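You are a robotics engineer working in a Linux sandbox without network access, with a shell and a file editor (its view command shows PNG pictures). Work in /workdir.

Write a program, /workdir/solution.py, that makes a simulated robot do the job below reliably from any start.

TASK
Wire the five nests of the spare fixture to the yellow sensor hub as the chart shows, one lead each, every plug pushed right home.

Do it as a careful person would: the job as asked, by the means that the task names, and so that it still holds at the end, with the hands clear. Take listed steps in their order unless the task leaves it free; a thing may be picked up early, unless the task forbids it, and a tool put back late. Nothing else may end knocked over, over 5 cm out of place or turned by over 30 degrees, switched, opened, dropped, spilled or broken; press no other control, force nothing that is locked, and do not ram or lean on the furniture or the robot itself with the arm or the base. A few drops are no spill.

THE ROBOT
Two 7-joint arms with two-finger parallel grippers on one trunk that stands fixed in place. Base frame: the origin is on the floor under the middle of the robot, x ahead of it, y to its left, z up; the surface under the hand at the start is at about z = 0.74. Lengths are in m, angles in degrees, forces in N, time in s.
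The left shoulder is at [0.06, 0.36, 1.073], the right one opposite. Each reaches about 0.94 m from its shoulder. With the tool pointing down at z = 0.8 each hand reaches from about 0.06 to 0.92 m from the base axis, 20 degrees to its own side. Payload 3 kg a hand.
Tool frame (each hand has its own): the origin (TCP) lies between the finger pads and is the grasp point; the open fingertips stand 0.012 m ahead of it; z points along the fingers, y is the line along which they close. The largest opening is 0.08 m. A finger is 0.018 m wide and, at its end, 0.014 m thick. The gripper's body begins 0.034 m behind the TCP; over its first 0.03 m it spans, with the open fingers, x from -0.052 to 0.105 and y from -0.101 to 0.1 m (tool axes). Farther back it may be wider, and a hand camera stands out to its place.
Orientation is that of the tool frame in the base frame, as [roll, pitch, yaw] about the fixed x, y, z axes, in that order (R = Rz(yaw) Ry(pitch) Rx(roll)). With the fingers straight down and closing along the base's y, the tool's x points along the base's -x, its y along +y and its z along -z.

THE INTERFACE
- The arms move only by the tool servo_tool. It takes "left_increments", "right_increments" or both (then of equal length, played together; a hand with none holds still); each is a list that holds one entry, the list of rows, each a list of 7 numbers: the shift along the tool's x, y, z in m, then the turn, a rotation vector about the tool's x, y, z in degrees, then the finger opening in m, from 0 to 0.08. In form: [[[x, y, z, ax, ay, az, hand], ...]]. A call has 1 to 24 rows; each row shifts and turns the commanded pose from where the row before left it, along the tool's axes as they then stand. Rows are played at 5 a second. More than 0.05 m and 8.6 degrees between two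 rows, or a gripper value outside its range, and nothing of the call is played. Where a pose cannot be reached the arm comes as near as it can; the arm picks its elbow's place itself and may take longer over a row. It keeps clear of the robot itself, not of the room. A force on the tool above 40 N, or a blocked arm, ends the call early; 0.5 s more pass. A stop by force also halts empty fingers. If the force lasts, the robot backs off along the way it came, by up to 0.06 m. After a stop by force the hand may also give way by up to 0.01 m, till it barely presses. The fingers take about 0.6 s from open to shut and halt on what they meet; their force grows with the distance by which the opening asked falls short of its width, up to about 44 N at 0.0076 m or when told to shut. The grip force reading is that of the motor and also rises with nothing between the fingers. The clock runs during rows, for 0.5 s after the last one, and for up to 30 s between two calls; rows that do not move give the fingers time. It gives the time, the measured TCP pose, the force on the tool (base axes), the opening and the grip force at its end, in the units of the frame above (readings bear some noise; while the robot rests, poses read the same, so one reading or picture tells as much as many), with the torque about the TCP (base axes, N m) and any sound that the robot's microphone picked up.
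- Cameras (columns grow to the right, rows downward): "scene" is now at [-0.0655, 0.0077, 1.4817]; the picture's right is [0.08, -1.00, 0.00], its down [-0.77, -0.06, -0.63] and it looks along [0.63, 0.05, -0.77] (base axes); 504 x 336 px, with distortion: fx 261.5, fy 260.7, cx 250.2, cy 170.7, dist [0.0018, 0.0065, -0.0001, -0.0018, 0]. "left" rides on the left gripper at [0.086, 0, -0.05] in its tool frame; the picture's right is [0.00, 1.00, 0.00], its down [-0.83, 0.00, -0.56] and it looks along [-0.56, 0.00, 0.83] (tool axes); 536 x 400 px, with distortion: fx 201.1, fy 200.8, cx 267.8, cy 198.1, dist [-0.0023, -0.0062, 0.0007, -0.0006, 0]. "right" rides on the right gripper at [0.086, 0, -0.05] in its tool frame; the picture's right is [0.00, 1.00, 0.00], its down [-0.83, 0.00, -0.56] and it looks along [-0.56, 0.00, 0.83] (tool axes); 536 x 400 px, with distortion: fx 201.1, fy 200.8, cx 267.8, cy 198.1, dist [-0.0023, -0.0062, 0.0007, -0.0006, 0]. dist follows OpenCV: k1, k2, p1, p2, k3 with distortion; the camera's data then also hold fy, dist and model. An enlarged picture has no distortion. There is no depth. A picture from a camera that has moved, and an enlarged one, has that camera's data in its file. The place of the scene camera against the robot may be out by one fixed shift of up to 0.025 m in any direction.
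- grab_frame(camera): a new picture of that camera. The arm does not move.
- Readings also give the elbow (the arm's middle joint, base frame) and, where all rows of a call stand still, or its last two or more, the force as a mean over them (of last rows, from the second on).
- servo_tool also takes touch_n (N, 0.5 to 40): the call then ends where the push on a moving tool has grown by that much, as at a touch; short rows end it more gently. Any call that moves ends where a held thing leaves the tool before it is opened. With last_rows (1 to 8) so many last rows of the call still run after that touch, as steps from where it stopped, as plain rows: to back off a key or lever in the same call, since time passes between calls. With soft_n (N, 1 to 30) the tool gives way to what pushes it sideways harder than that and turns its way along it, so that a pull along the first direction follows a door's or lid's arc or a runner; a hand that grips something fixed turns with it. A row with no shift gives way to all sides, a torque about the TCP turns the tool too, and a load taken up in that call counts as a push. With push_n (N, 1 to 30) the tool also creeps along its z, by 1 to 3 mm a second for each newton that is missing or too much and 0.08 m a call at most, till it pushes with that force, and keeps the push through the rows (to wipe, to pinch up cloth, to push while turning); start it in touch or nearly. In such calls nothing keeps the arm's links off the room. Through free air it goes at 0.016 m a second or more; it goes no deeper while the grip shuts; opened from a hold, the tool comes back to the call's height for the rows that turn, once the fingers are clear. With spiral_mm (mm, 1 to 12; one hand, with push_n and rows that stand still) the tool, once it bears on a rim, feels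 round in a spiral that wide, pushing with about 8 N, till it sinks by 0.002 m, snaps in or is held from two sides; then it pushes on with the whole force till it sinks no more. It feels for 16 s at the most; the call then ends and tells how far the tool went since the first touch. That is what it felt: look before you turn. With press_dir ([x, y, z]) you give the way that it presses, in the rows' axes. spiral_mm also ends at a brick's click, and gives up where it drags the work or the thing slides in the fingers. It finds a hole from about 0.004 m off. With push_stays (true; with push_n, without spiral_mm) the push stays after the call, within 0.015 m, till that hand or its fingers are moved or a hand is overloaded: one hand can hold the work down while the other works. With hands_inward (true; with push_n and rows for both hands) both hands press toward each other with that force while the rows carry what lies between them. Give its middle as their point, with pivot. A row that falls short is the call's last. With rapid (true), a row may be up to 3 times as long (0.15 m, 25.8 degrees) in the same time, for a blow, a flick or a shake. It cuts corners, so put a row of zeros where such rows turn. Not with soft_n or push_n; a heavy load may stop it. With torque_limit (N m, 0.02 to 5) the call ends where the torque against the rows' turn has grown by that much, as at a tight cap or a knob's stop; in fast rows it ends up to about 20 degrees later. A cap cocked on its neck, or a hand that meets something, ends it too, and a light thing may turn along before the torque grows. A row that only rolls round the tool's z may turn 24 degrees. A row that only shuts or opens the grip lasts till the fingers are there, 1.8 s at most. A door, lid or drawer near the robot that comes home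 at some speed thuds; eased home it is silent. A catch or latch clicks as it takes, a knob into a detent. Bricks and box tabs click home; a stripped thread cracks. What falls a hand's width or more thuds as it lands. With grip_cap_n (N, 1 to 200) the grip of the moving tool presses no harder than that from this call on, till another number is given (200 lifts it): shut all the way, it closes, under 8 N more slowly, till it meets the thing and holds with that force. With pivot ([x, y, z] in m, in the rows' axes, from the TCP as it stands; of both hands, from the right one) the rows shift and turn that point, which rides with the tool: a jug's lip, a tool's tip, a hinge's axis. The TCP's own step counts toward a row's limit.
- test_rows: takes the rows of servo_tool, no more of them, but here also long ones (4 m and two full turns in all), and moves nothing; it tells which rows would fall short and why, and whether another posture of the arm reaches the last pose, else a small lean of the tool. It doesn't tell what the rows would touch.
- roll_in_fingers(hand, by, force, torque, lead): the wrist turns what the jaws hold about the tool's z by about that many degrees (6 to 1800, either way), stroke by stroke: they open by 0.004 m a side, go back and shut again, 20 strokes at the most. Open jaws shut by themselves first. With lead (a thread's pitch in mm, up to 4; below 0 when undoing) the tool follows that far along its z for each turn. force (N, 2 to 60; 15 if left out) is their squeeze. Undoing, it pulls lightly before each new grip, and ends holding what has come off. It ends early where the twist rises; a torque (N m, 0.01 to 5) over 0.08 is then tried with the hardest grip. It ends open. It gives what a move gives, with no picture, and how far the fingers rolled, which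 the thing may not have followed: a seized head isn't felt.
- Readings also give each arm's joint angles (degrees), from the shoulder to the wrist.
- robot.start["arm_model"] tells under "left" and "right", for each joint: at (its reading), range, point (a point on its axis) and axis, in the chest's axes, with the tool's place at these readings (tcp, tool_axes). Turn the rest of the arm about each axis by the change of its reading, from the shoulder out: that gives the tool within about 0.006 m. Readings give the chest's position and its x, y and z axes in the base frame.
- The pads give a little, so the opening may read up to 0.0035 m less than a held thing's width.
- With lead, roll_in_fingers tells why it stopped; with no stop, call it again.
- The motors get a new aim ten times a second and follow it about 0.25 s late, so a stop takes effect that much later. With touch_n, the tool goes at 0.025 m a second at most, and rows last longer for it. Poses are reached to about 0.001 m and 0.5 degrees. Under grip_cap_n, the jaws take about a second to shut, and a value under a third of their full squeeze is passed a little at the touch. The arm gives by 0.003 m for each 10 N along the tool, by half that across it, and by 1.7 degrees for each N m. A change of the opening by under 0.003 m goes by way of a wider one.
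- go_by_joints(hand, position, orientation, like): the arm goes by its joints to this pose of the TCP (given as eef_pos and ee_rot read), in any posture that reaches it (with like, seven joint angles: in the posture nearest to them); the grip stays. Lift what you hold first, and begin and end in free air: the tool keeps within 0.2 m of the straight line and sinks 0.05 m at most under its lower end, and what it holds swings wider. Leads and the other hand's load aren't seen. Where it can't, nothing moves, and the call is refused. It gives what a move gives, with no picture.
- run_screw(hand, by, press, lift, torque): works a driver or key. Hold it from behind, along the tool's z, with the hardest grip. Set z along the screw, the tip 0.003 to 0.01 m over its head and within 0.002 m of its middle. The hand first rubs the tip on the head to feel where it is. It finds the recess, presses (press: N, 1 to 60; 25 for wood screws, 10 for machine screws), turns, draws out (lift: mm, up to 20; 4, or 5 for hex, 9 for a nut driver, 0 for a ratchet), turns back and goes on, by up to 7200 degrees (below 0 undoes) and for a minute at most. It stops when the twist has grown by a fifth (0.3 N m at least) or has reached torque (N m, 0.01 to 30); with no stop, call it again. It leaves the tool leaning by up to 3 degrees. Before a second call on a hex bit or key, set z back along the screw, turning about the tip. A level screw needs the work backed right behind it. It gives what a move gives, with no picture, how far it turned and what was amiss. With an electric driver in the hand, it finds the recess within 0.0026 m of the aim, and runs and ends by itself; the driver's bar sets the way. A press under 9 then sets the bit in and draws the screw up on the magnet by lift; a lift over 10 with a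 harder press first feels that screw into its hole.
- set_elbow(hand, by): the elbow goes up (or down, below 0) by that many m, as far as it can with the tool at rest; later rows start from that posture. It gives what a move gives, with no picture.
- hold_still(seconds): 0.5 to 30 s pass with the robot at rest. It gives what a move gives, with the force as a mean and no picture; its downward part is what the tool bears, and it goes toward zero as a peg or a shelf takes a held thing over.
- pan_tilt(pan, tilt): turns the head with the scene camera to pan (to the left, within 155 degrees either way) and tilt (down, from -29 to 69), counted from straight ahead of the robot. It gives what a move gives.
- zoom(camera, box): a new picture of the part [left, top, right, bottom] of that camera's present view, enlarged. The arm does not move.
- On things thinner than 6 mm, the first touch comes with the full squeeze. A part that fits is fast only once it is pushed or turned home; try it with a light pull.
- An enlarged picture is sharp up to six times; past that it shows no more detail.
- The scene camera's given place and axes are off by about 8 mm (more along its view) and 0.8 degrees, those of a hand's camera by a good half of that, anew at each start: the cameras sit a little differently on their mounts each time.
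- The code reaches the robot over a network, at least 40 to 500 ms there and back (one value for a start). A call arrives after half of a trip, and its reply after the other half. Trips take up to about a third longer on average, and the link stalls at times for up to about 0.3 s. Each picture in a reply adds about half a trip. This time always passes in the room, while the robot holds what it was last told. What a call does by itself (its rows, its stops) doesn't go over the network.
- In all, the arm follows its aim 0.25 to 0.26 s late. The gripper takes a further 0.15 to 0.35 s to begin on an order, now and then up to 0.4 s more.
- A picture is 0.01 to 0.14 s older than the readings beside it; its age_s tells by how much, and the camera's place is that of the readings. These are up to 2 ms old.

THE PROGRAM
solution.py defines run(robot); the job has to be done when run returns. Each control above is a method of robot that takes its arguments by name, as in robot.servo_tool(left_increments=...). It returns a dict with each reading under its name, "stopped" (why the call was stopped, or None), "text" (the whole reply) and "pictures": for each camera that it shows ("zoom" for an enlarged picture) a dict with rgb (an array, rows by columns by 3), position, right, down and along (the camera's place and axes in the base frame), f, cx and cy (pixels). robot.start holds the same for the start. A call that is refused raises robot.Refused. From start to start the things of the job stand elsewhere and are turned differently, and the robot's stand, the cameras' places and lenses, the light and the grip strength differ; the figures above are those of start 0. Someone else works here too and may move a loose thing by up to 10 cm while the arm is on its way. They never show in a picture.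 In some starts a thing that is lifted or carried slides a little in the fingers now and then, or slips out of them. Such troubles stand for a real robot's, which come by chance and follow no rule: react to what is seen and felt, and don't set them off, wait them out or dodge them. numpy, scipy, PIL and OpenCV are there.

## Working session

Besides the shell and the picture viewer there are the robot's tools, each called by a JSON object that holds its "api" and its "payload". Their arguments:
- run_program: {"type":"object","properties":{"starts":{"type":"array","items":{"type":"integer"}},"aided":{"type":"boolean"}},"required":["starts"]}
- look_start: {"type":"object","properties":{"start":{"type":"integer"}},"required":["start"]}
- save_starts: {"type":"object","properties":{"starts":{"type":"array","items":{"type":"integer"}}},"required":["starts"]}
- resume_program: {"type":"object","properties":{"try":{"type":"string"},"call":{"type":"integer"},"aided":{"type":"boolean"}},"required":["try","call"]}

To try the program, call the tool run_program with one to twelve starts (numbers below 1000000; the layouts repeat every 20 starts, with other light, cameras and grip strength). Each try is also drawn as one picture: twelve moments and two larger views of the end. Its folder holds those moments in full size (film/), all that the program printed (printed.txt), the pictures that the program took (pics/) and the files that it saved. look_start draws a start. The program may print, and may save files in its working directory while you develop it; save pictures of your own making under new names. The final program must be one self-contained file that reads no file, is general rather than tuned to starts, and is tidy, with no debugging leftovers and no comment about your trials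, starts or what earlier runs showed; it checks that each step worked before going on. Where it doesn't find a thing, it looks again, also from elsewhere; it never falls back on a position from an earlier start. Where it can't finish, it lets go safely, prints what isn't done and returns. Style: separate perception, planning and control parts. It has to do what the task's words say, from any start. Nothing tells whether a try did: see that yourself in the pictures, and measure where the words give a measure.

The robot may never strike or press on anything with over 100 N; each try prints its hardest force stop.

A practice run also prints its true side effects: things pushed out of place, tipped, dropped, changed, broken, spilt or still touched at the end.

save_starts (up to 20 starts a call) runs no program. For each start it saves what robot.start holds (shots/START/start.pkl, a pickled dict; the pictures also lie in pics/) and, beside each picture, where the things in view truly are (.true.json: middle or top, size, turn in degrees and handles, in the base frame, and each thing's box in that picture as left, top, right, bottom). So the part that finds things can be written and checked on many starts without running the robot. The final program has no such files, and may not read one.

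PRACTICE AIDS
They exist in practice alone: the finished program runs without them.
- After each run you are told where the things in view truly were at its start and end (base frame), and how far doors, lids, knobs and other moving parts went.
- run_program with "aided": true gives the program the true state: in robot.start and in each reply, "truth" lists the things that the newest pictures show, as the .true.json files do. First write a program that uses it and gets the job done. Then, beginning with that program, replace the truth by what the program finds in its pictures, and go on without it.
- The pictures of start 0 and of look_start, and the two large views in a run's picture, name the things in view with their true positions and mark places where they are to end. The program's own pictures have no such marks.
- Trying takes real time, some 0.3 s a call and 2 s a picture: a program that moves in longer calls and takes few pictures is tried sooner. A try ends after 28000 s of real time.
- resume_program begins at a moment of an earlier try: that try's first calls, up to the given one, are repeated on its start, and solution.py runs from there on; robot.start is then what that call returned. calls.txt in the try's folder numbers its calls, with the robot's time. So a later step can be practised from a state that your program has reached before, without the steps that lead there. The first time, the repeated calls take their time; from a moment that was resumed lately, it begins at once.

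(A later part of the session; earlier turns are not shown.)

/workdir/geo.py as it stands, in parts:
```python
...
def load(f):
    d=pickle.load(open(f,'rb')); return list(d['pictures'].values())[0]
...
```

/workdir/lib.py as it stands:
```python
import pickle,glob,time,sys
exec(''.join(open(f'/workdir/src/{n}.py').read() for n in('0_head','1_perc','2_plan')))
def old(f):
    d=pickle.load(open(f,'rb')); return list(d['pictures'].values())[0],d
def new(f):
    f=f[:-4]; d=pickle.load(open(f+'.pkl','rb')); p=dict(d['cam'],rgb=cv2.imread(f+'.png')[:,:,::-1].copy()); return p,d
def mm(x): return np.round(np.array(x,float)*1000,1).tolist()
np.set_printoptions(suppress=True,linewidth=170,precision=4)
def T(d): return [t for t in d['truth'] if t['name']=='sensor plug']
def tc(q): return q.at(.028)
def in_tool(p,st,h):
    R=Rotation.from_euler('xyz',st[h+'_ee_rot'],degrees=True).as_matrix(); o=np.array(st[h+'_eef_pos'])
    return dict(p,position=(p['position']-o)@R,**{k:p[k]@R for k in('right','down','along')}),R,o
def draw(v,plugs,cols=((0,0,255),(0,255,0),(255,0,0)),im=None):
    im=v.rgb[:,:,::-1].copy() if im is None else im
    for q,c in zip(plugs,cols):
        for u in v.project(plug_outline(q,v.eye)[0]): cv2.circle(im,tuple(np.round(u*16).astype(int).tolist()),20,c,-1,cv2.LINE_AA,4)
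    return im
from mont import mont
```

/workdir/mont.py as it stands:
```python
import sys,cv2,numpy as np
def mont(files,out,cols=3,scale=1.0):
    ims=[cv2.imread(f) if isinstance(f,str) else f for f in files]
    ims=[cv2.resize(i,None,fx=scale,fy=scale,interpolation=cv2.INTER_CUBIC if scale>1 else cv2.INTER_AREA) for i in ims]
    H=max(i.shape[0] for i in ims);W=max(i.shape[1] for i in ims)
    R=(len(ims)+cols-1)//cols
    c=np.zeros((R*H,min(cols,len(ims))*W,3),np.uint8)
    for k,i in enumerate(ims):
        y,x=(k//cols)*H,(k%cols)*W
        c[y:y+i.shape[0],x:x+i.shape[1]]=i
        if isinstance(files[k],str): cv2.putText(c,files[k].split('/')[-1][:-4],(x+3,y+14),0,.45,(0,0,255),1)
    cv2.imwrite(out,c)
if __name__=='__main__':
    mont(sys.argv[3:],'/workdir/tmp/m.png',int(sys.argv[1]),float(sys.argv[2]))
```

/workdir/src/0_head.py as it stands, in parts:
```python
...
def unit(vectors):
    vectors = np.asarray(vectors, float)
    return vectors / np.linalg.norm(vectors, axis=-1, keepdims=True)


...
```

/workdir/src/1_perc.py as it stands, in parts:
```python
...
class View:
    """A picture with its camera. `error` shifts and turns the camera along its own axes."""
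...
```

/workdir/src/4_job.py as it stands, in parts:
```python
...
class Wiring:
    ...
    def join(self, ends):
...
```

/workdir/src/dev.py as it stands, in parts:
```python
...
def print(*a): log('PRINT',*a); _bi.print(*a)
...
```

View /workdir/runs/016_start8/film.png

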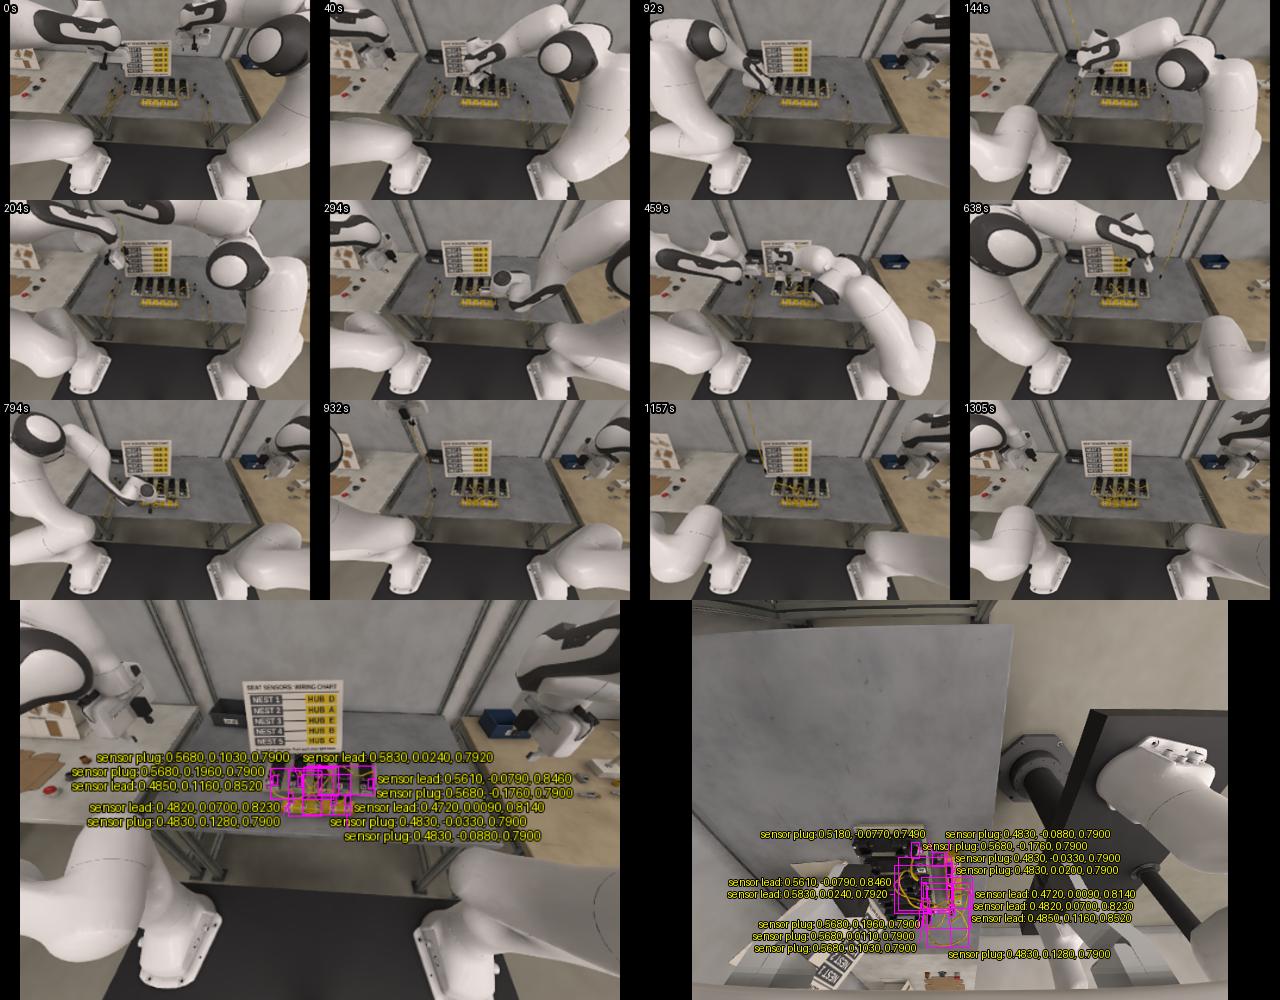

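```bash
cd /workdir; sed -n '206,219p;318,344p' runs/016_start8/log.txt | sed -e "s/'//g" | cut -c1-180; python3 - <<'E'
from lib import *
p,d=new(glob.glob('runs/016_start8/p/0043*png')[0]); print(T(d)[0]); print([t for t in d['truth'] if t['name']!='sensor plug'][:3])
E
```

```text
#292 t546.1 pick/park  L3 [450,500,1101] F[1,0,0] g79.9 J[-6,-25,-11,139,-5,65,-105] R3 [449,-500,1099] F[-1,0,-1] g79.9 J[24,-32,-38,139,-21,68,-91]
 LYING 0294 3 of 4 [[598, 417] h0 err[4.4, -1.2, -1.1], [540, 381] h3 err[5.0, -1.8, -1.0], [607, 424] h-19 err[13.6, 5.1, -1.0]]
 LYING 0294 6 of 2 [[644, -161] h132 err[-2.3, 111.4, -0.0], [649, -267] h-38 err[4.4, 3.5, -0.1], [659, -183] h-74 err[13.3, 88.0, -0.0], [610, -150] h-174 err[-36.3, 121.0, -0.0]
#295 t553.7 pick/take_plug  L22 [532,380,1022] F[0,0,0] g79.9 J[13,-9,-15,136,-3,52,-176]
#296 t555.9 pick/take_plug  L8 [531,382,852] F[0,1,0] g79.9 J[12,11,-13,142,5,26,-183]
 LYING 0298 1 of 2 [[594, 419] h1 err[0.0, 0.4, -1.0]]
#299 t558.8 pick/take_plug/close_on_table  L4 [590,420,813] F[0,0,0] g28.0 J[5,24,-10,130,10,26,-192]
#300 t560.2 pick/take_plug/close_on_table  L4 [589,419,774] F[-1,0,0] g28.0 J[3,29,-8,128,11,22,-193]
#302 t563.5 pick/take_plug/close_on_table {touch_n: 3} L8 [586,419,756] F[0,0,1] g27.7 J[1,32,-6,128,9,19,-192]
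   TEXT stopped in row 8 (left hand): touch
#304 t565.9 pick/take_plug/close_on_table {touch_n: 3} L8 [586,419,756] F[-1,-1,2] g27.8 J[1,32,-6,128,9,19,-192]
   TEXT stopped in row 4 (left hand): touch
PRINT nest 4 to hub B: the hand touched something above the table
#308 t572.0 pick/park/rise  L12 [585,419,1029] F[0,0,0] g27.9 J[2,0,-8,125,0,54,-185]
 LYING 0445 3 of 4 [[749, 437] h16 err[4.5, -1.5, -1.1], [598, 417] h0 err[4.3, -1.2, -1.1], [540, 381] h3 err[5.0, -1.3, -1.0]]
 LYING 0445 0 of 0 []
#446 t832.5 pick/take_plug  L22 [591,417,1023] F[0,0,0] g79.9 J[8,0,-15,124,0,54,-186]
#447 t834.7 pick/take_plug  L8 [592,417,852] F[0,0,-1] g79.9 J[6,19,-11,130,8,31,-191]
 LYING 0449 1 of 1 [[593, 419] h0 err[-0.6, 0.2, -1.0]]
#450 t837.6 pick/take_plug/close_on_table  L2 [586,420,812] F[0,0,0] g27.9 J[4,23,-10,130,9,26,-192]
#451 t839.0 pick/take_plug/close_on_table  L4 [586,421,775] F[0,1,1] g27.9 J[4,29,-9,129,12,22,-194]
#453 t842.3 pick/take_plug/close_on_table {touch_n: 3} L8 [586,419,757] F[0,1,0] g27.9 J[0,31,-6,129,9,19,-192]
   TEXT stopped in row 8 (left hand): touch
#455 t844.7 pick/take_plug/close_on_table {touch_n: 3} L8 [586,419,756] F[0,0,1] g27.9 J[0,31,-6,129,9,19,-192]
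   TEXT stopped in row 4 (left hand): touch
PRINT nest 1 to hub D: the hand touched something above the table
#459 t850.8 pick/park/rise  L12 [586,418,1030] F[0,0,0] g27.6 J[1,0,-8,125,0,54,-185]
#460 t855.8 pick/park  L22 [450,500,1100] F[0,0,-1] g79.9 J[-12,-24,-7,139,-3,65,-107] R22 [450,-500,1099] F[-1,1,0] g80.0 J[39,-40,-50,137,-30,73,-83]
 LYING 0462 3 of 4 [[598, 417] h0 err[4.5, -1.2, -1.0], [540, 381] h3 err[5.2, -1.2, -1.0], [552, 377] h-23 err[17.8, -5.8, -1.0]]
 LYING 0462 0 of 0 []
#463 t860.7 pick/take_plug  L14 [498,441,1061] F[0,0,0] g79.9 J[1,-17,-11,138,-3,58,-154]
#464 t864.1 pick/take_plug  L14 [546,381,1022] F[0,0,0] g79.9 J[10,-7,-13,134,-1,52,-204]
#465 t866.2 pick/take_plug  L8 [546,379,852] F[-1,0,-1] g79.9 J[9,13,-11,140,5,27,-209]
 LYING 0467 2 of 2 [[593, 419] h1 err[-0.5, 0.9, -1.3], [534, 383] h4 err[-0.7, 0.5, -0.9]]
#468 t869.2 pick/take_plug/close_on_table  L4 [544,386,811] F[0,0,1] g31.3 J[10,19,-11,139,10,21,-198]
#469 t870.5 pick/take_plug/close_on_table  L4 [544,385,773] F[1,1,0] g31.3 J[0,25,-2,138,3,16,-193]
#471 t873.6 pick/take_plug/close_on_table {touch_n: 3} L7 [543,383,757] F[0,-1,2] g31.3 J[-2,27,0,137,1,14,-191]
#472 t875.0 pick/take_plug/close_on_table {touch_n: 3} L7 [543,383,757] F[0,-1,2] g31.3 J[-2,27,0,137,0,14,-191]
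   TEXT stopped in row 4 (left hand): touch
PRINT nest 1 to hub D: the hand touched something above the table
#476 t881.1 pick/park/rise  L12 [541,383,1028] F[-1,0,0] g31.4 J[-3,-8,0,134,0,53,-191]
{'name': 'sensor plug', 'centre': [0.595, 0.421, 0.747], 'size': [0.015, 0.015, 0.056], 'yaw': -90.0, 'tilt': 90, 'foot_top_z': [0.739, 0.756]}
[{'name': 'sensor lead', 'centre': [0.436, 0.404, 0.745], 'corners': [[0.342, 0.414, 0.743], [0.346, 0.385, 0.747], [0.567, 0.421, 0.747], [0.567, 0.421, 0.747]], 'top_z': 0.747}, {'name': 'sensor lead', 'centre': [0.597, 0.403, 0.746], 'corners': [[0.513, 0.381, 0.753], [0.673, 0.378, 0.747], [0.719, 0.43, 0.747], [0.521, 0.425, 0.747]], 'top_z': 0.753}, {'name': 'sensor lead', 'centre': [0.497, 0.357, 0.743], 'corners': [[0.402, 0.371, 0.742], [0.626, 0.332, 0.747], [0.626, 0.332, 0.747], [0.41, 0.396, 0.742]], 'top_z': 0.747}]
```

```bash
cd /workdir; for r in 016_start0 016_start4 016_start13; do echo $r; grep -n "heard: [pt]\|PRINT\|END\|left the tool" runs/$r/log.txt | cut -c1-130 | head -24; done
```

```text
016_start0
207:PRINT nest 4 to hub B: from close by, the plug is gone or has no room round it
267:   TEXT stopped in row 10 (right hand): the held thing left the tool; the commanded pose is now the measured one
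268:PRINT nest 4 to hub B: a move ended early: stopped in row 10 (right hand): the held thing left the tool; the commanded pose is
425:PRINT nest 5 to hub C: from close by, the plug is gone or has no room round it
548:END 1456.6
016_start4
56:PRINT nest 3 to hub E: the caught plug does not lie well in the fingers
69:PRINT nest 3 to hub E: the caught plug does not lie well in the fingers
486:PRINT nest 5 to hub C: the caught plug does not lie well in the fingers
498:PRINT nest 5 to hub C: the caught plug does not lie well in the fingers
510:PRINT nest 5 to hub C: the caught plug does not lie well in the fingers
522:PRINT nest 5 to hub C: the caught plug does not lie well in the fingers
559:PRINT nest 5 to hub C: the caught plug does not lie well in the fingers
580:PRINT nest 5 to hub C: the caught plug does not lie well in the fingers
590:PRINT nest 5 to hub C: the hanging plug is not to be seen from close by
607:PRINT nest 5 to hub C: the caught plug does not lie well in the fingers
624:PRINT nest 5 to hub C: the caught plug does not lie well in the fingers
634:PRINT nest 5 to hub C: the hanging plug is not to be seen from close by
642:PRINT nest 5 to hub C: the hanging plug is not to be seen from close by
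654:PRINT nest 5 to hub C: the caught plug does not lie well in the fingers
672:PRINT nest 5 to hub C: the caught plug does not lie well in the fingers
690:END 1656.2
016_start13
74:PRINT nest 3 to hub E: the caught plug does not lie well in the fingers
95:PRINT nest 3 to hub E: the caught plug does not lie well in the fingers
168:PRINT nest 2 to hub A: from close by, the plug is gone or has no room round it
333:   TEXT heard: pop
335:   TEXT heard: thud, thud
336:   TEXT stopped in row 13 (left hand): the held thing left the tool; the commanded pose is now the measured one
349:PRINT nest 4 to hub B: the fingers did not close on the seated plug
361:PRINT nest 4 to hub B: the fingers did not close on the seated plug
374:PRINT nest 4 to hub B: the fingers did not close on the seated plug
386:PRINT nest 4 to hub B: the fingers did not close on the seated plug
398:PRINT nest 4 to hub B: the fingers did not close on the seated plug
410:PRINT nest 4 to hub B: the fingers did not close on the seated plug
422:PRINT nest 4 to hub B: the fingers did not close on the seated plug
434:PRINT nest 4 to hub B: the fingers did not close on the seated plug
446:PRINT nest 4 to hub B: the fingers did not close on the seated plug
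458:PRINT nest 4 to hub B: the fingers did not close on the seated plug
470:PRINT nest 4 to hub B: the fingers did not close on the seated plug
482:PRINT nest 4 to hub B: the fingers did not close on the seated plug
494:PRINT nest 4 to hub B: the fingers did not close on the seated plug
512:END 1421.2
```

```bash
cd /workdir; python3 - <<'E'
from lib import *
fs=[glob.glob(f'runs/016_start8/p/{n}*png')[0] for n in('0294','0298','0449','0467')]
fs.insert(0,glob.glob('runs/016_start8/p/0293*png')[0])
fs.append(sorted(glob.glob('runs/016_start8/p/04[89]*take_plug*png'))[0])
print(fs)
import os
os.system('python3 mont.py 3 0.9 '+' '.join(fs))
E
sed -n '344,362p' runs/016_start8/log.txt | sed -e "s/'//g" | cut -c1-180
```

```text
['runs/016_start8/p/0293_pick-table_views_scene.png', 'runs/016_start8/p/0294_pick-table_views_scene.png', 'runs/016_start8/p/0298_pick-take_plug_left.png', 'runs/016_start8/p/0449_pick-take_plug_left.png', 'runs/016_start8/p/0467_pick-take_plug_left.png', 'runs/016_start8/p/0483_pick-take_plug_left.png']
#476 t881.1 pick/park/rise  L12 [541,383,1028] F[-1,0,0] g31.4 J[-3,-8,0,134,0,53,-191]
#477 t887.1 pick/park  L24 [449,501,1099] F[0,0,0] g79.8 J[-20,-24,0,139,0,64,-110] R24 [449,-500,1100] F[0,0,0] g80.0 J[38,-40,-49,137,-30,73,-83]
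 LYING 0479 3 of 4 [[547, 384] h1 err[9.5, -0.9, -1.0], [700, 383] h14 err[3.4, -2.1, -1.1], [598, 417] h0 err[4.5, -1.2, -1.0]]
 LYING 0479 0 of 0 []
#480 t893.2 pick/take_plug  L19 [693,384,1025] F[-1,1,-1] g79.8 J[-7,17,6,103,-1,60,-166]
#481 t895.4 pick/take_plug  L8 [692,385,854] F[0,0,0] g79.8 J[-8,31,6,108,-4,40,-165]
 LYING 0483 2 of 2 [[696, 384] h14 err[-0.4, -0.9, -1.0], [743, 438] h17 err[-0.7, 0.4, -1.2]]
#484 t898.4 pick/take_plug/close_on_table  L2 [690,383,817] F[-1,0,0] g23.4 J[-14,35,11,110,2,34,-173]
#485 t899.7 pick/take_plug/close_on_table  L4 [691,383,778] F[0,-1,0] g23.4 J[-14,40,11,108,1,30,-173]
#487 t902.9 pick/take_plug/close_on_table {touch_n: 3} L8 [690,386,759] F[0,0,0] g23.4 J[-14,42,11,107,1,29,-173]
#488 t904.5 pick/take_plug/close_on_table {touch_n: 3} L7 [690,386,756] F[-1,-1,0] g23.4 J[-14,43,11,107,1,28,-173]
   TEXT stopped in row 5 (left hand): touch
#491 t907.6 pick/take_plug/close_on_table  L2 [689,386,757] F[0,0,-1] g23.4 J[-14,42,11,107,1,28,-173]
#492 t909.0 pick/take_plug/close_on_table/grip  L3 [689,386,756] F[0,0,0] g13.4 J[-14,42,11,107,1,28,-173]
#493 t914.0 pick/lift {touch_n: 5} L11 [690,385,857] F[0,0,0] g13.4 J[-16,30,13,110,1,38,-172]
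#494 t923.3 pick/lift {touch_n: 5} L20 [655,384,1049] F[0,0,-1] g13.4 J[-18,5,15,117,3,48,-171]
#495 t932.5 pick/lift {touch_n: 5} L20 [620,383,1240] F[0,0,1] g13.4 J[-17,-9,13,108,3,65,-170]
#497 t934.5 hold_up/park  R2 [451,-500,1101] F[0,0,0] g80.0 J[38,-40,-49,137,-30,73,-83]
#498 t939.5 hold_up  L22 [556,236,1440] F[0,0,-2] g13.4 J[74,-50,-45,122,-8,29,-206]
```

View /workdir/tmp/m.png

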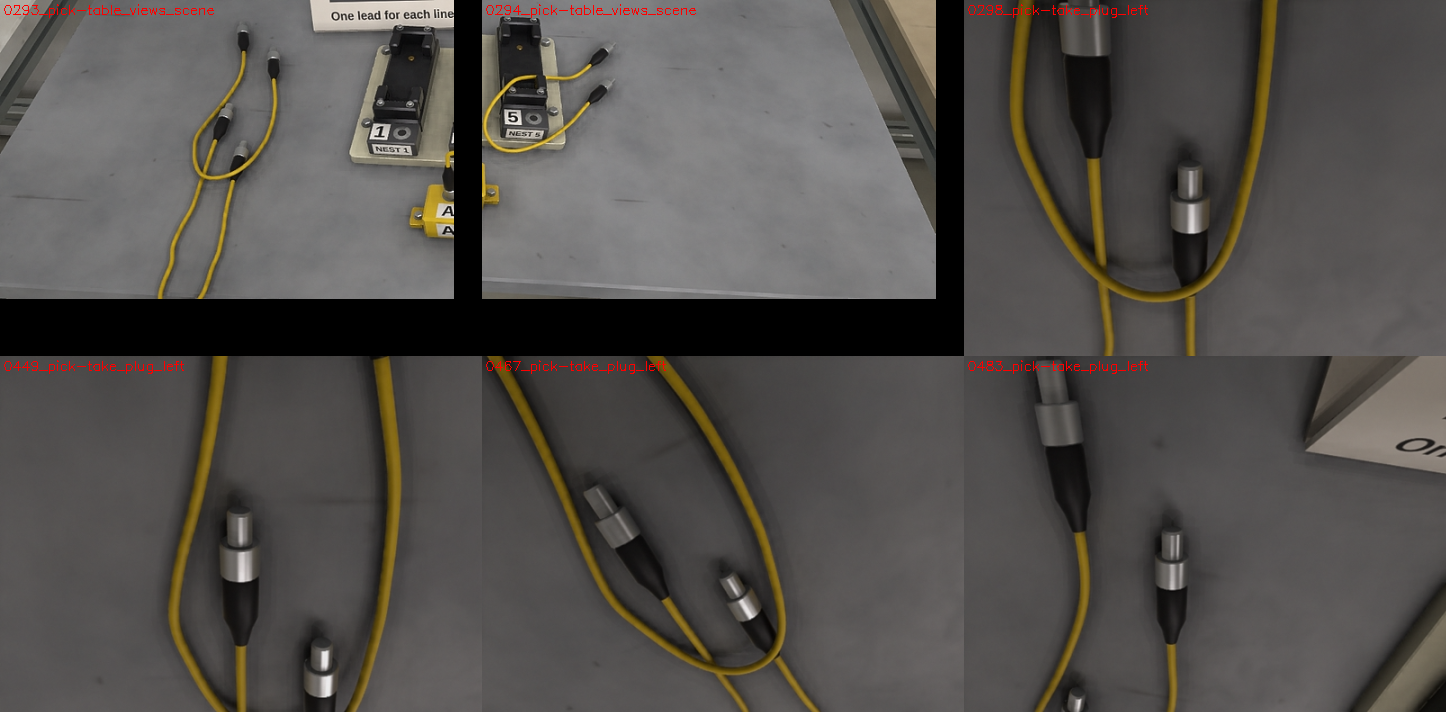

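```bash
cd /workdir; sed -n '40,80p' runs/016_start4/log.txt | sed -e "s/'//g" | cut -c1-150; echo; sed -n '52,108p' runs/016_start13/log.txt | sed -e "s/'//g" | grep -v "^#.* catch  " | cut -c1-150
```

```text
#61 t132.8 catch  R14 [535,144,1061] F[0,1,0] g80.0 J[34,15,10,107,23,35,-52]
 HANG 0063 [518.7, 233.0, 960.3] err[-2.4, 0.9, -0.7] 
#64 t137.4 catch  R6 [530,157,987] F[-1,-1,-1] g80.0 J[34,22,12,109,25,26,-54]
 HANG 0066 None [([0.585, 0.256, 0.961], 5)]
 HANG 0068 None [([0.573, 0.252, 0.96], 4)]
 HANG 0070 None [([0.577, 0.253, 0.961], 4)]
 HANG 0072 [556.2, 246.6, 960.2] err[4.2, 2.6, 0.2] 
 HANG 0074 [557.7, 246.3, 960.4] err[2.7, 1.3, -0.6] 
 HANG 0076 [537.3, 238.7, 960.4] err[0.3, -0.3, -0.6] 
 HANG 0078 [550.1, 243.7, 960.3] err[-1.9, -0.4, 0.3] 
 HANG 0080 [553.4, 244.7, 960.3] err[-1.5, -0.3, -0.7] 
 HANG 0082 [553.4, 244.7, 960.3] err[-1.6, -0.3, -0.7] 
#83 t157.1 catch  R12 [576,242,971] F[0,-1,0] g80.0 J[40,39,9,84,17,33,-46]
#84 t160.1 catch  R9 [552,247,972] F[0,0,-1] g31.8 J[41,37,9,88,17,31,-44]
#85 t161.7 catch/grip  R3 [552,247,972] F[0,0,-1] g0.1 J[41,37,9,88,17,31,-44]
#87 t164.5 catch/grip  R3 [552,247,972] F[0,0,0] g79.6 J[41,37,9,88,17,31,-44]
PRINT nest 3 to hub E: the caught plug does not lie well in the fingers
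#89 t167.3 catch  R6 [536,143,1060] F[0,0,0] g79.6 J[35,15,10,107,24,35,-53]
 HANG 0091 [549.2, 282.8, 951.6] err[0.2, 20.9, -9.3] 
#92 t172.3 catch  R8 [561,208,978] F[0,-1,-1] g79.6 J[38,32,10,94,21,30,-50]
 HANG 0094 [550.5, 257.9, 961.1] err[-0.5, -2.1, 0.1] 
 HANG 0096 [554.0, 243.7, 960.6] err[-2.0, 1.7, 0.6] 
 HANG 0098 [554.0, 245.5, 960.6] err[-2.0, 0.5, 0.6] 
 HANG 0100 [554.9, 243.7, 960.7] err[-1.1, -0.3, -0.3] 
#101 t179.6 catch  R5 [578,239,973] F[0,0,0] g79.6 J[40,39,8,84,18,33,-47]
#102 t182.6 catch  R9 [553,243,974] F[0,0,0] g32.5 J[42,36,8,88,18,31,-45]
#103 t184.1 catch/grip  R3 [553,243,974] F[0,1,0] g14.0 J[42,36,8,88,18,31,-45]
 HELD 0105 right [-6.6, -0.8, 15.9] slant 25.1 tilt 9 true [-8.1, -1.2, 16.4] tilt 9
#106 t187.5 catch/grip  R3 [553,243,974] F[0,0,1] g79.7 J[42,36,8,88,18,31,-45]
PRINT nest 3 to hub E: the caught plug does not lie well in the fingers
#108 t190.3 catch  R6 [535,143,1060] F[0,0,0] g79.7 J[34,15,11,108,23,34,-52]
 HANG 0110 [558.7, 252.9, 956.0] err[0.7, 7.8, -5.0] 
#111 t195.1 catch  R7 [571,180,984] F[0,0,0] g79.7 J[37,29,9,97,23,30,-53]
 HANG 0113 [555.0, 244.4, 960.3] err[-0.9, -0.6, -0.7] 
 HANG 0115 [555.0, 244.3, 960.4] err[-0.9, -0.7, -0.6] 
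 HANG 0117 [555.0, 244.2, 960.5] err[-1.0, -0.8, -0.5] 
#118 t201.2 catch  R8 [577,239,970] F[0,0,0] g79.7 J[41,39,7,84,19,33,-47]
#119 t204.4 catch  R9 [553,243,971] F[0,-1,1] g31.6 J[42,36,8,88,19,31,-46]
#120 t206.0 catch/grip  R3 [553,243,971] F[0,1,0] g14.6 J[42,36,8,88,19,31,-46]
 HELD 0122 right [4.1, -0.3, 10.7] slant 26.4 tilt 3 true [2.7, -0.1, 11.1] tilt 2
#124 t213.2 hand_over  L21 [532,397,1208] F[0,-1,0] g13.5 J[55,-53,-57,135,-4,50,-153] R21 [533,136,1211] F[0,0,0] g14.6 J[21,2,25,113,24,18,-128]

#80 t173.7 hand_over/grip  L3 [577,248,1092] F[-1,0,0] g80.0 J[62,-13,-55,128,21,52,-84]
 HANG 0084 [561.3, 142.9, 1051.5] err[-5.8, -4.1, -0.5] 
 HANG 0087 [586.3, 185.8, 1047.9] err[2.2, -13.1, -3.1] 
 HANG 0089 [560.1, 162.6, 1050.9] err[0.0, 3.6, -1.1] 
 HANG 0091 [565.6, 161.6, 1050.8] err[-5.4, -5.4, -0.2] 
 HANG 0093 [581.4, 194.1, 1050.3] err[4.4, 3.2, 0.3] 
 HANG 0095 [567.9, 177.9, 1050.3] err[4.8, 6.9, -0.7] 
 HANG 0097 [574.1, 176.0, 1050.3] err[-4.0, -6.0, 0.3] 
 HANG 0099 [574.5, 181.4, 1050.1] err[4.5, 4.3, 0.1] 
 HANG 0101 [578.6, 186.4, 1050.1] err[0.6, 1.4, 0.1] 
 HANG 0103 [567.9, 171.2, 1050.2] err[1.8, -0.9, -0.8] 
 HANG 0105 [575.5, 177.3, 1050.2] err[2.5, 2.3, 0.2] 
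 HANG 0107 [569.1, 178.0, 1050.3] err[0.0, -2.0, 0.3] 
 HANG 0109 [571.5, 174.4, 1050.3] err[1.5, -0.7, 0.3] 
 HANG 0111 [572.2, 180.3, 1050.2] err[0.2, 0.3, 0.2] 
 HANG 0113 [572.2, 177.9, 1050.2] err[0.1, -0.1, 0.2] 
#116 t224.5 catch/grip  L3 [571,179,1062] F[0,0,-1] g0.0 J[67,-8,-52,130,28,45,-84]
#118 t227.8 catch/grip  L3 [571,179,1062] F[0,-1,0] g80.0 J[67,-8,-52,130,28,45,-84]
PRINT nest 3 to hub E: the caught plug does not lie well in the fingers
 HANG 0122 [579.9, 189.0, 1050.2] err[1.9, 2.1, 0.2] 
 HANG 0125 [578.6, 194.1, 1050.1] err[-0.4, 1.2, 0.1] 
 HANG 0127 [567.4, 164.0, 1050.5] err[2.4, 0.0, -0.5] 
 HANG 0129 [566.3, 160.5, 1047.8] err[-0.8, -14.4, -3.1] 
 HANG 0131 [578.4, 187.7, 1050.1] err[1.4, 3.7, 0.1] 
 HANG 0133 [575.2, 176.3, 1050.2] err[3.2, 5.3, -0.8] 
 HANG 0135 [568.1, 167.5, 1047.8] err[-0.9, -12.5, -2.2] 
 HANG 0137 [576.6, 182.0, 1050.1] err[0.6, 3.0, 0.1] 
 HANG 0139 [569.6, 180.0, 1050.2] err[-1.5, -2.0, 0.2] 
 HANG 0141 [575.4, 178.4, 1050.2] err[0.3, 1.3, 0.2] 
 HANG 0143 [569.6, 179.6, 1050.2] err[0.6, -1.4, 0.2] 
 HANG 0145 [571.8, 178.5, 1050.2] err[-0.3, 1.4, 0.2] 
 HANG 0147 [571.8, 178.1, 1050.2] err[0.8, -0.9, 0.2] 
#150 t273.3 catch/grip  L3 [569,179,1061] F[0,0,0] g14.2 J[66,-8,-51,131,28,45,-84]
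 HELD 0152 left [5.3, 0.1, 5.4] slant 25.3 tilt 4 true [4.3, -0.0, 5.2] tilt 1
#153 t276.9 catch/grip  L3 [569,179,1061] F[0,0,0] g80.1 J[66,-8,-51,131,28,45,-84]
PRINT nest 3 to hub E: the caught plug does not lie well in the fingers
 HANG 0157 [578.4, 180.8, 1049.6] err[-5.7, 6.8, -1.4] 
 HANG 0160 [565.2, 191.0, 1050.3] err[-5.9, 5.0, 0.3] 
 HANG 0162 [585.1, 164.7, 1050.7] err[3.1, -0.4, -0.3] 
 HANG 0164 [579.1, 169.2, 1050.5] err[5.1, -4.8, -0.5] 
 HANG 0166 [561.3, 189.5, 1050.6] err[-1.7, 2.5, -0.4] 
 HANG 0168 [567.7, 181.3, 1050.3] err[-3.3, 3.3, -0.7] 
 HANG 0170 None [([0.578, 0.175, 1.05], 2)]
 HANG 0172 [569.7, 182.9, 1050.3] err[2.7, -2.1, -0.7] 
 HANG 0174 [576.9, 171.7, 1050.4] err[-2.1, -0.3, -0.6] 
 HANG 0176 [577.6, 193.5, 1050.2] err[2.6, 13.6, 0.2] 
 HANG 0178 [570.0, 175.0, 1050.3] err[-2.0, 0.9, -0.7] 
```

```bash
cd /workdir; sed -n '66,75p;88,96p' runs/016_start13/log.txt | sed -e "s/'//g" | grep "^#" | cut -c1-150; python3 mont.py 4 0.68 runs/016_start4/p/0063*png runs/016_start4/p/0082*png runs/016_start4/p/0105*png runs/016_start4/p/0122*png runs/016_start13/p/0084*png runs/016_start13/p/0113*png runs/016_start13/p/0122*png runs/016_start13/p/0152*png
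```

```text
#114 t219.7 catch  L6 [595,182,1063] F[0,0,0] g80.0 J[68,-2,-55,125,33,48,-88]
#115 t222.8 catch  L9 [571,179,1062] F[-1,1,-1] g31.8 J[67,-8,-52,130,28,45,-84]
#116 t224.5 catch/grip  L3 [571,179,1062] F[0,0,-1] g0.0 J[67,-8,-52,130,28,45,-84]
#118 t227.8 catch/grip  L3 [571,179,1062] F[0,-1,0] g80.0 J[67,-8,-52,130,28,45,-84]
#120 t231.3 catch  L8 [584,351,1062] F[0,0,0] g80.0 J[61,-9,-66,127,24,56,-98]
#148 t268.4 catch  L11 [593,184,1060] F[0,0,0] g80.0 J[67,-2,-54,126,34,48,-89]
#149 t271.6 catch  L9 [569,179,1060] F[0,1,-1] g31.8 J[66,-8,-51,131,28,45,-84]
#150 t273.3 catch/grip  L3 [569,179,1061] F[0,0,0] g14.2 J[66,-8,-51,131,28,45,-84]
#153 t276.9 catch/grip  L3 [569,179,1061] F[0,0,0] g80.1 J[66,-8,-51,131,28,45,-84]
#155 t280.4 catch  L8 [583,351,1062] F[0,0,0] g80.1 J[61,-10,-66,127,23,55,-98]
```

View /workdir/tmp/m.png

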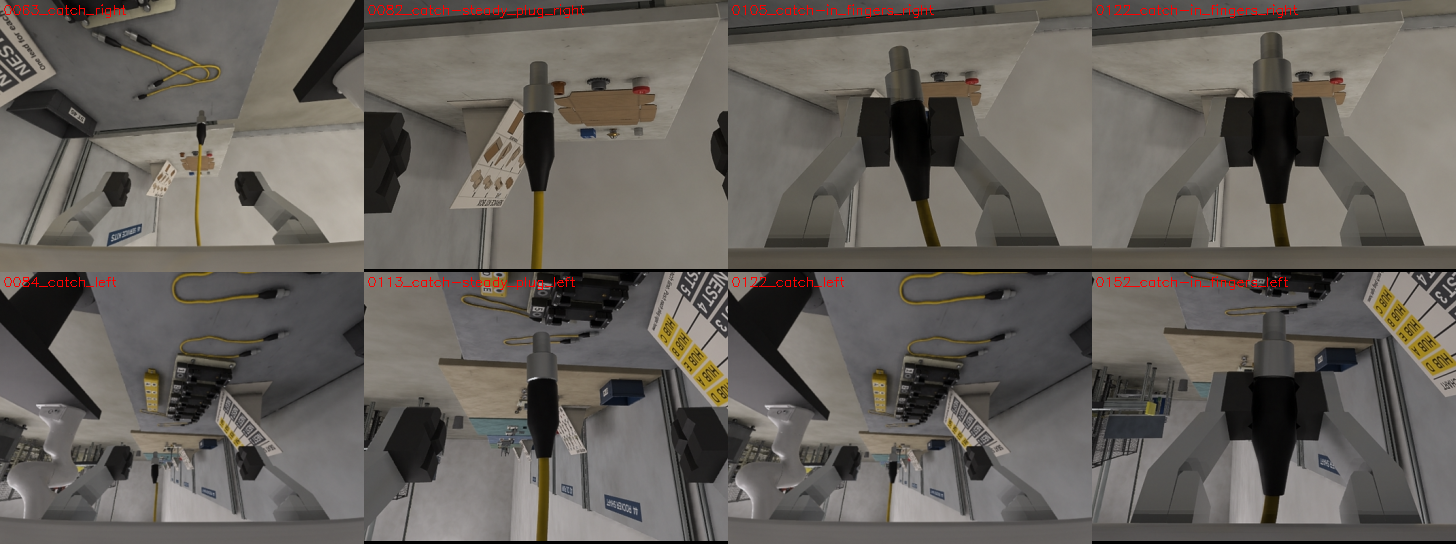

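```bash
cd /workdir; cat > t6.py <<'E'
from lib import *
import lib
def true_axis(d,t):
    ends=[np.array(c) for l in d['truth'] if l['name']=='sensor lead' for c in (l['corners'][0],l['corners'][-1],l['corners'][1],l['corners'][2])]
    if not ends: return None
    e=min(ends,key=lambda e:np.linalg.norm(e-t['centre']))
    return unit(np.array(t['centre'])-e) if np.linalg.norm(e-t['centre'])<.036 else None
def cases(pattern):
    for f in sorted(glob.glob(pattern)):
        run=f.split('/p/')[0]; errors=pickle.load(open(run+'/bench.pkl','rb'))[2]
        p,d=new(f); h=f[:-4].split('_')[-1]; v=View(p,errors[h]); o=np.array(d['state'][h+'_eef_pos'])
        ts=[t for t in T(d) if np.linalg.norm(t['centre']-o)<.2]
        if ts:
            t=min(ts,key=lambda t:np.linalg.norm(t['centre']-o)); yield f,v,h,t,true_axis(d,t),d
if __name__=='__main__':
    for f,v,h,t,a,d in list(cases('runs/016_start4/p/0[6-9]*steady*png'))[::6]:
        print(f[18:23],h,t['centre'],t['tilt'],t['yaw'],a)
E
python3 t6.py; python3 mont.py 5 0.5 $(ls runs/016_start4/p/0[6-9]*steady*png | awk 'NR%8==1' | head -10)
```

```text
0675_ left [0.525, -0.222, 1.002] 12 141.0 None
0709_ left [0.526, -0.223, 1.0] 13 142.0 None
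0743_ left [0.527, -0.224, 1.0] 13 143.0 None
0771_ right [0.521, -0.214, 1.072] 37 -20.0 None
0783_ right [0.52, -0.222, 1.072] 36 -20.0 None
0806_ right [0.525, -0.217, 1.072] 36 -19.0 None
0818_ right [0.521, -0.216, 1.072] 37 -20.0 None
0841_ right [0.524, -0.222, 1.072] 36 -19.0 None
0858_ right [0.522, -0.222, 1.072] 36 -20.0 None
0870_ right [0.52, -0.222, 1.072] 36 -20.0 None
0893_ right [0.519, -0.224, 1.072] 35 -20.0 None
0916_ right [0.521, -0.21, 1.072] 38 -20.0 None
0933_ right [0.52, -0.222, 1.072] 36 -20.0 None
0960_ right [0.522, -0.204, 1.072] 39 -19.0 None
0972_ right [0.521, -0.217, 1.072] 37 -19.0 None
```

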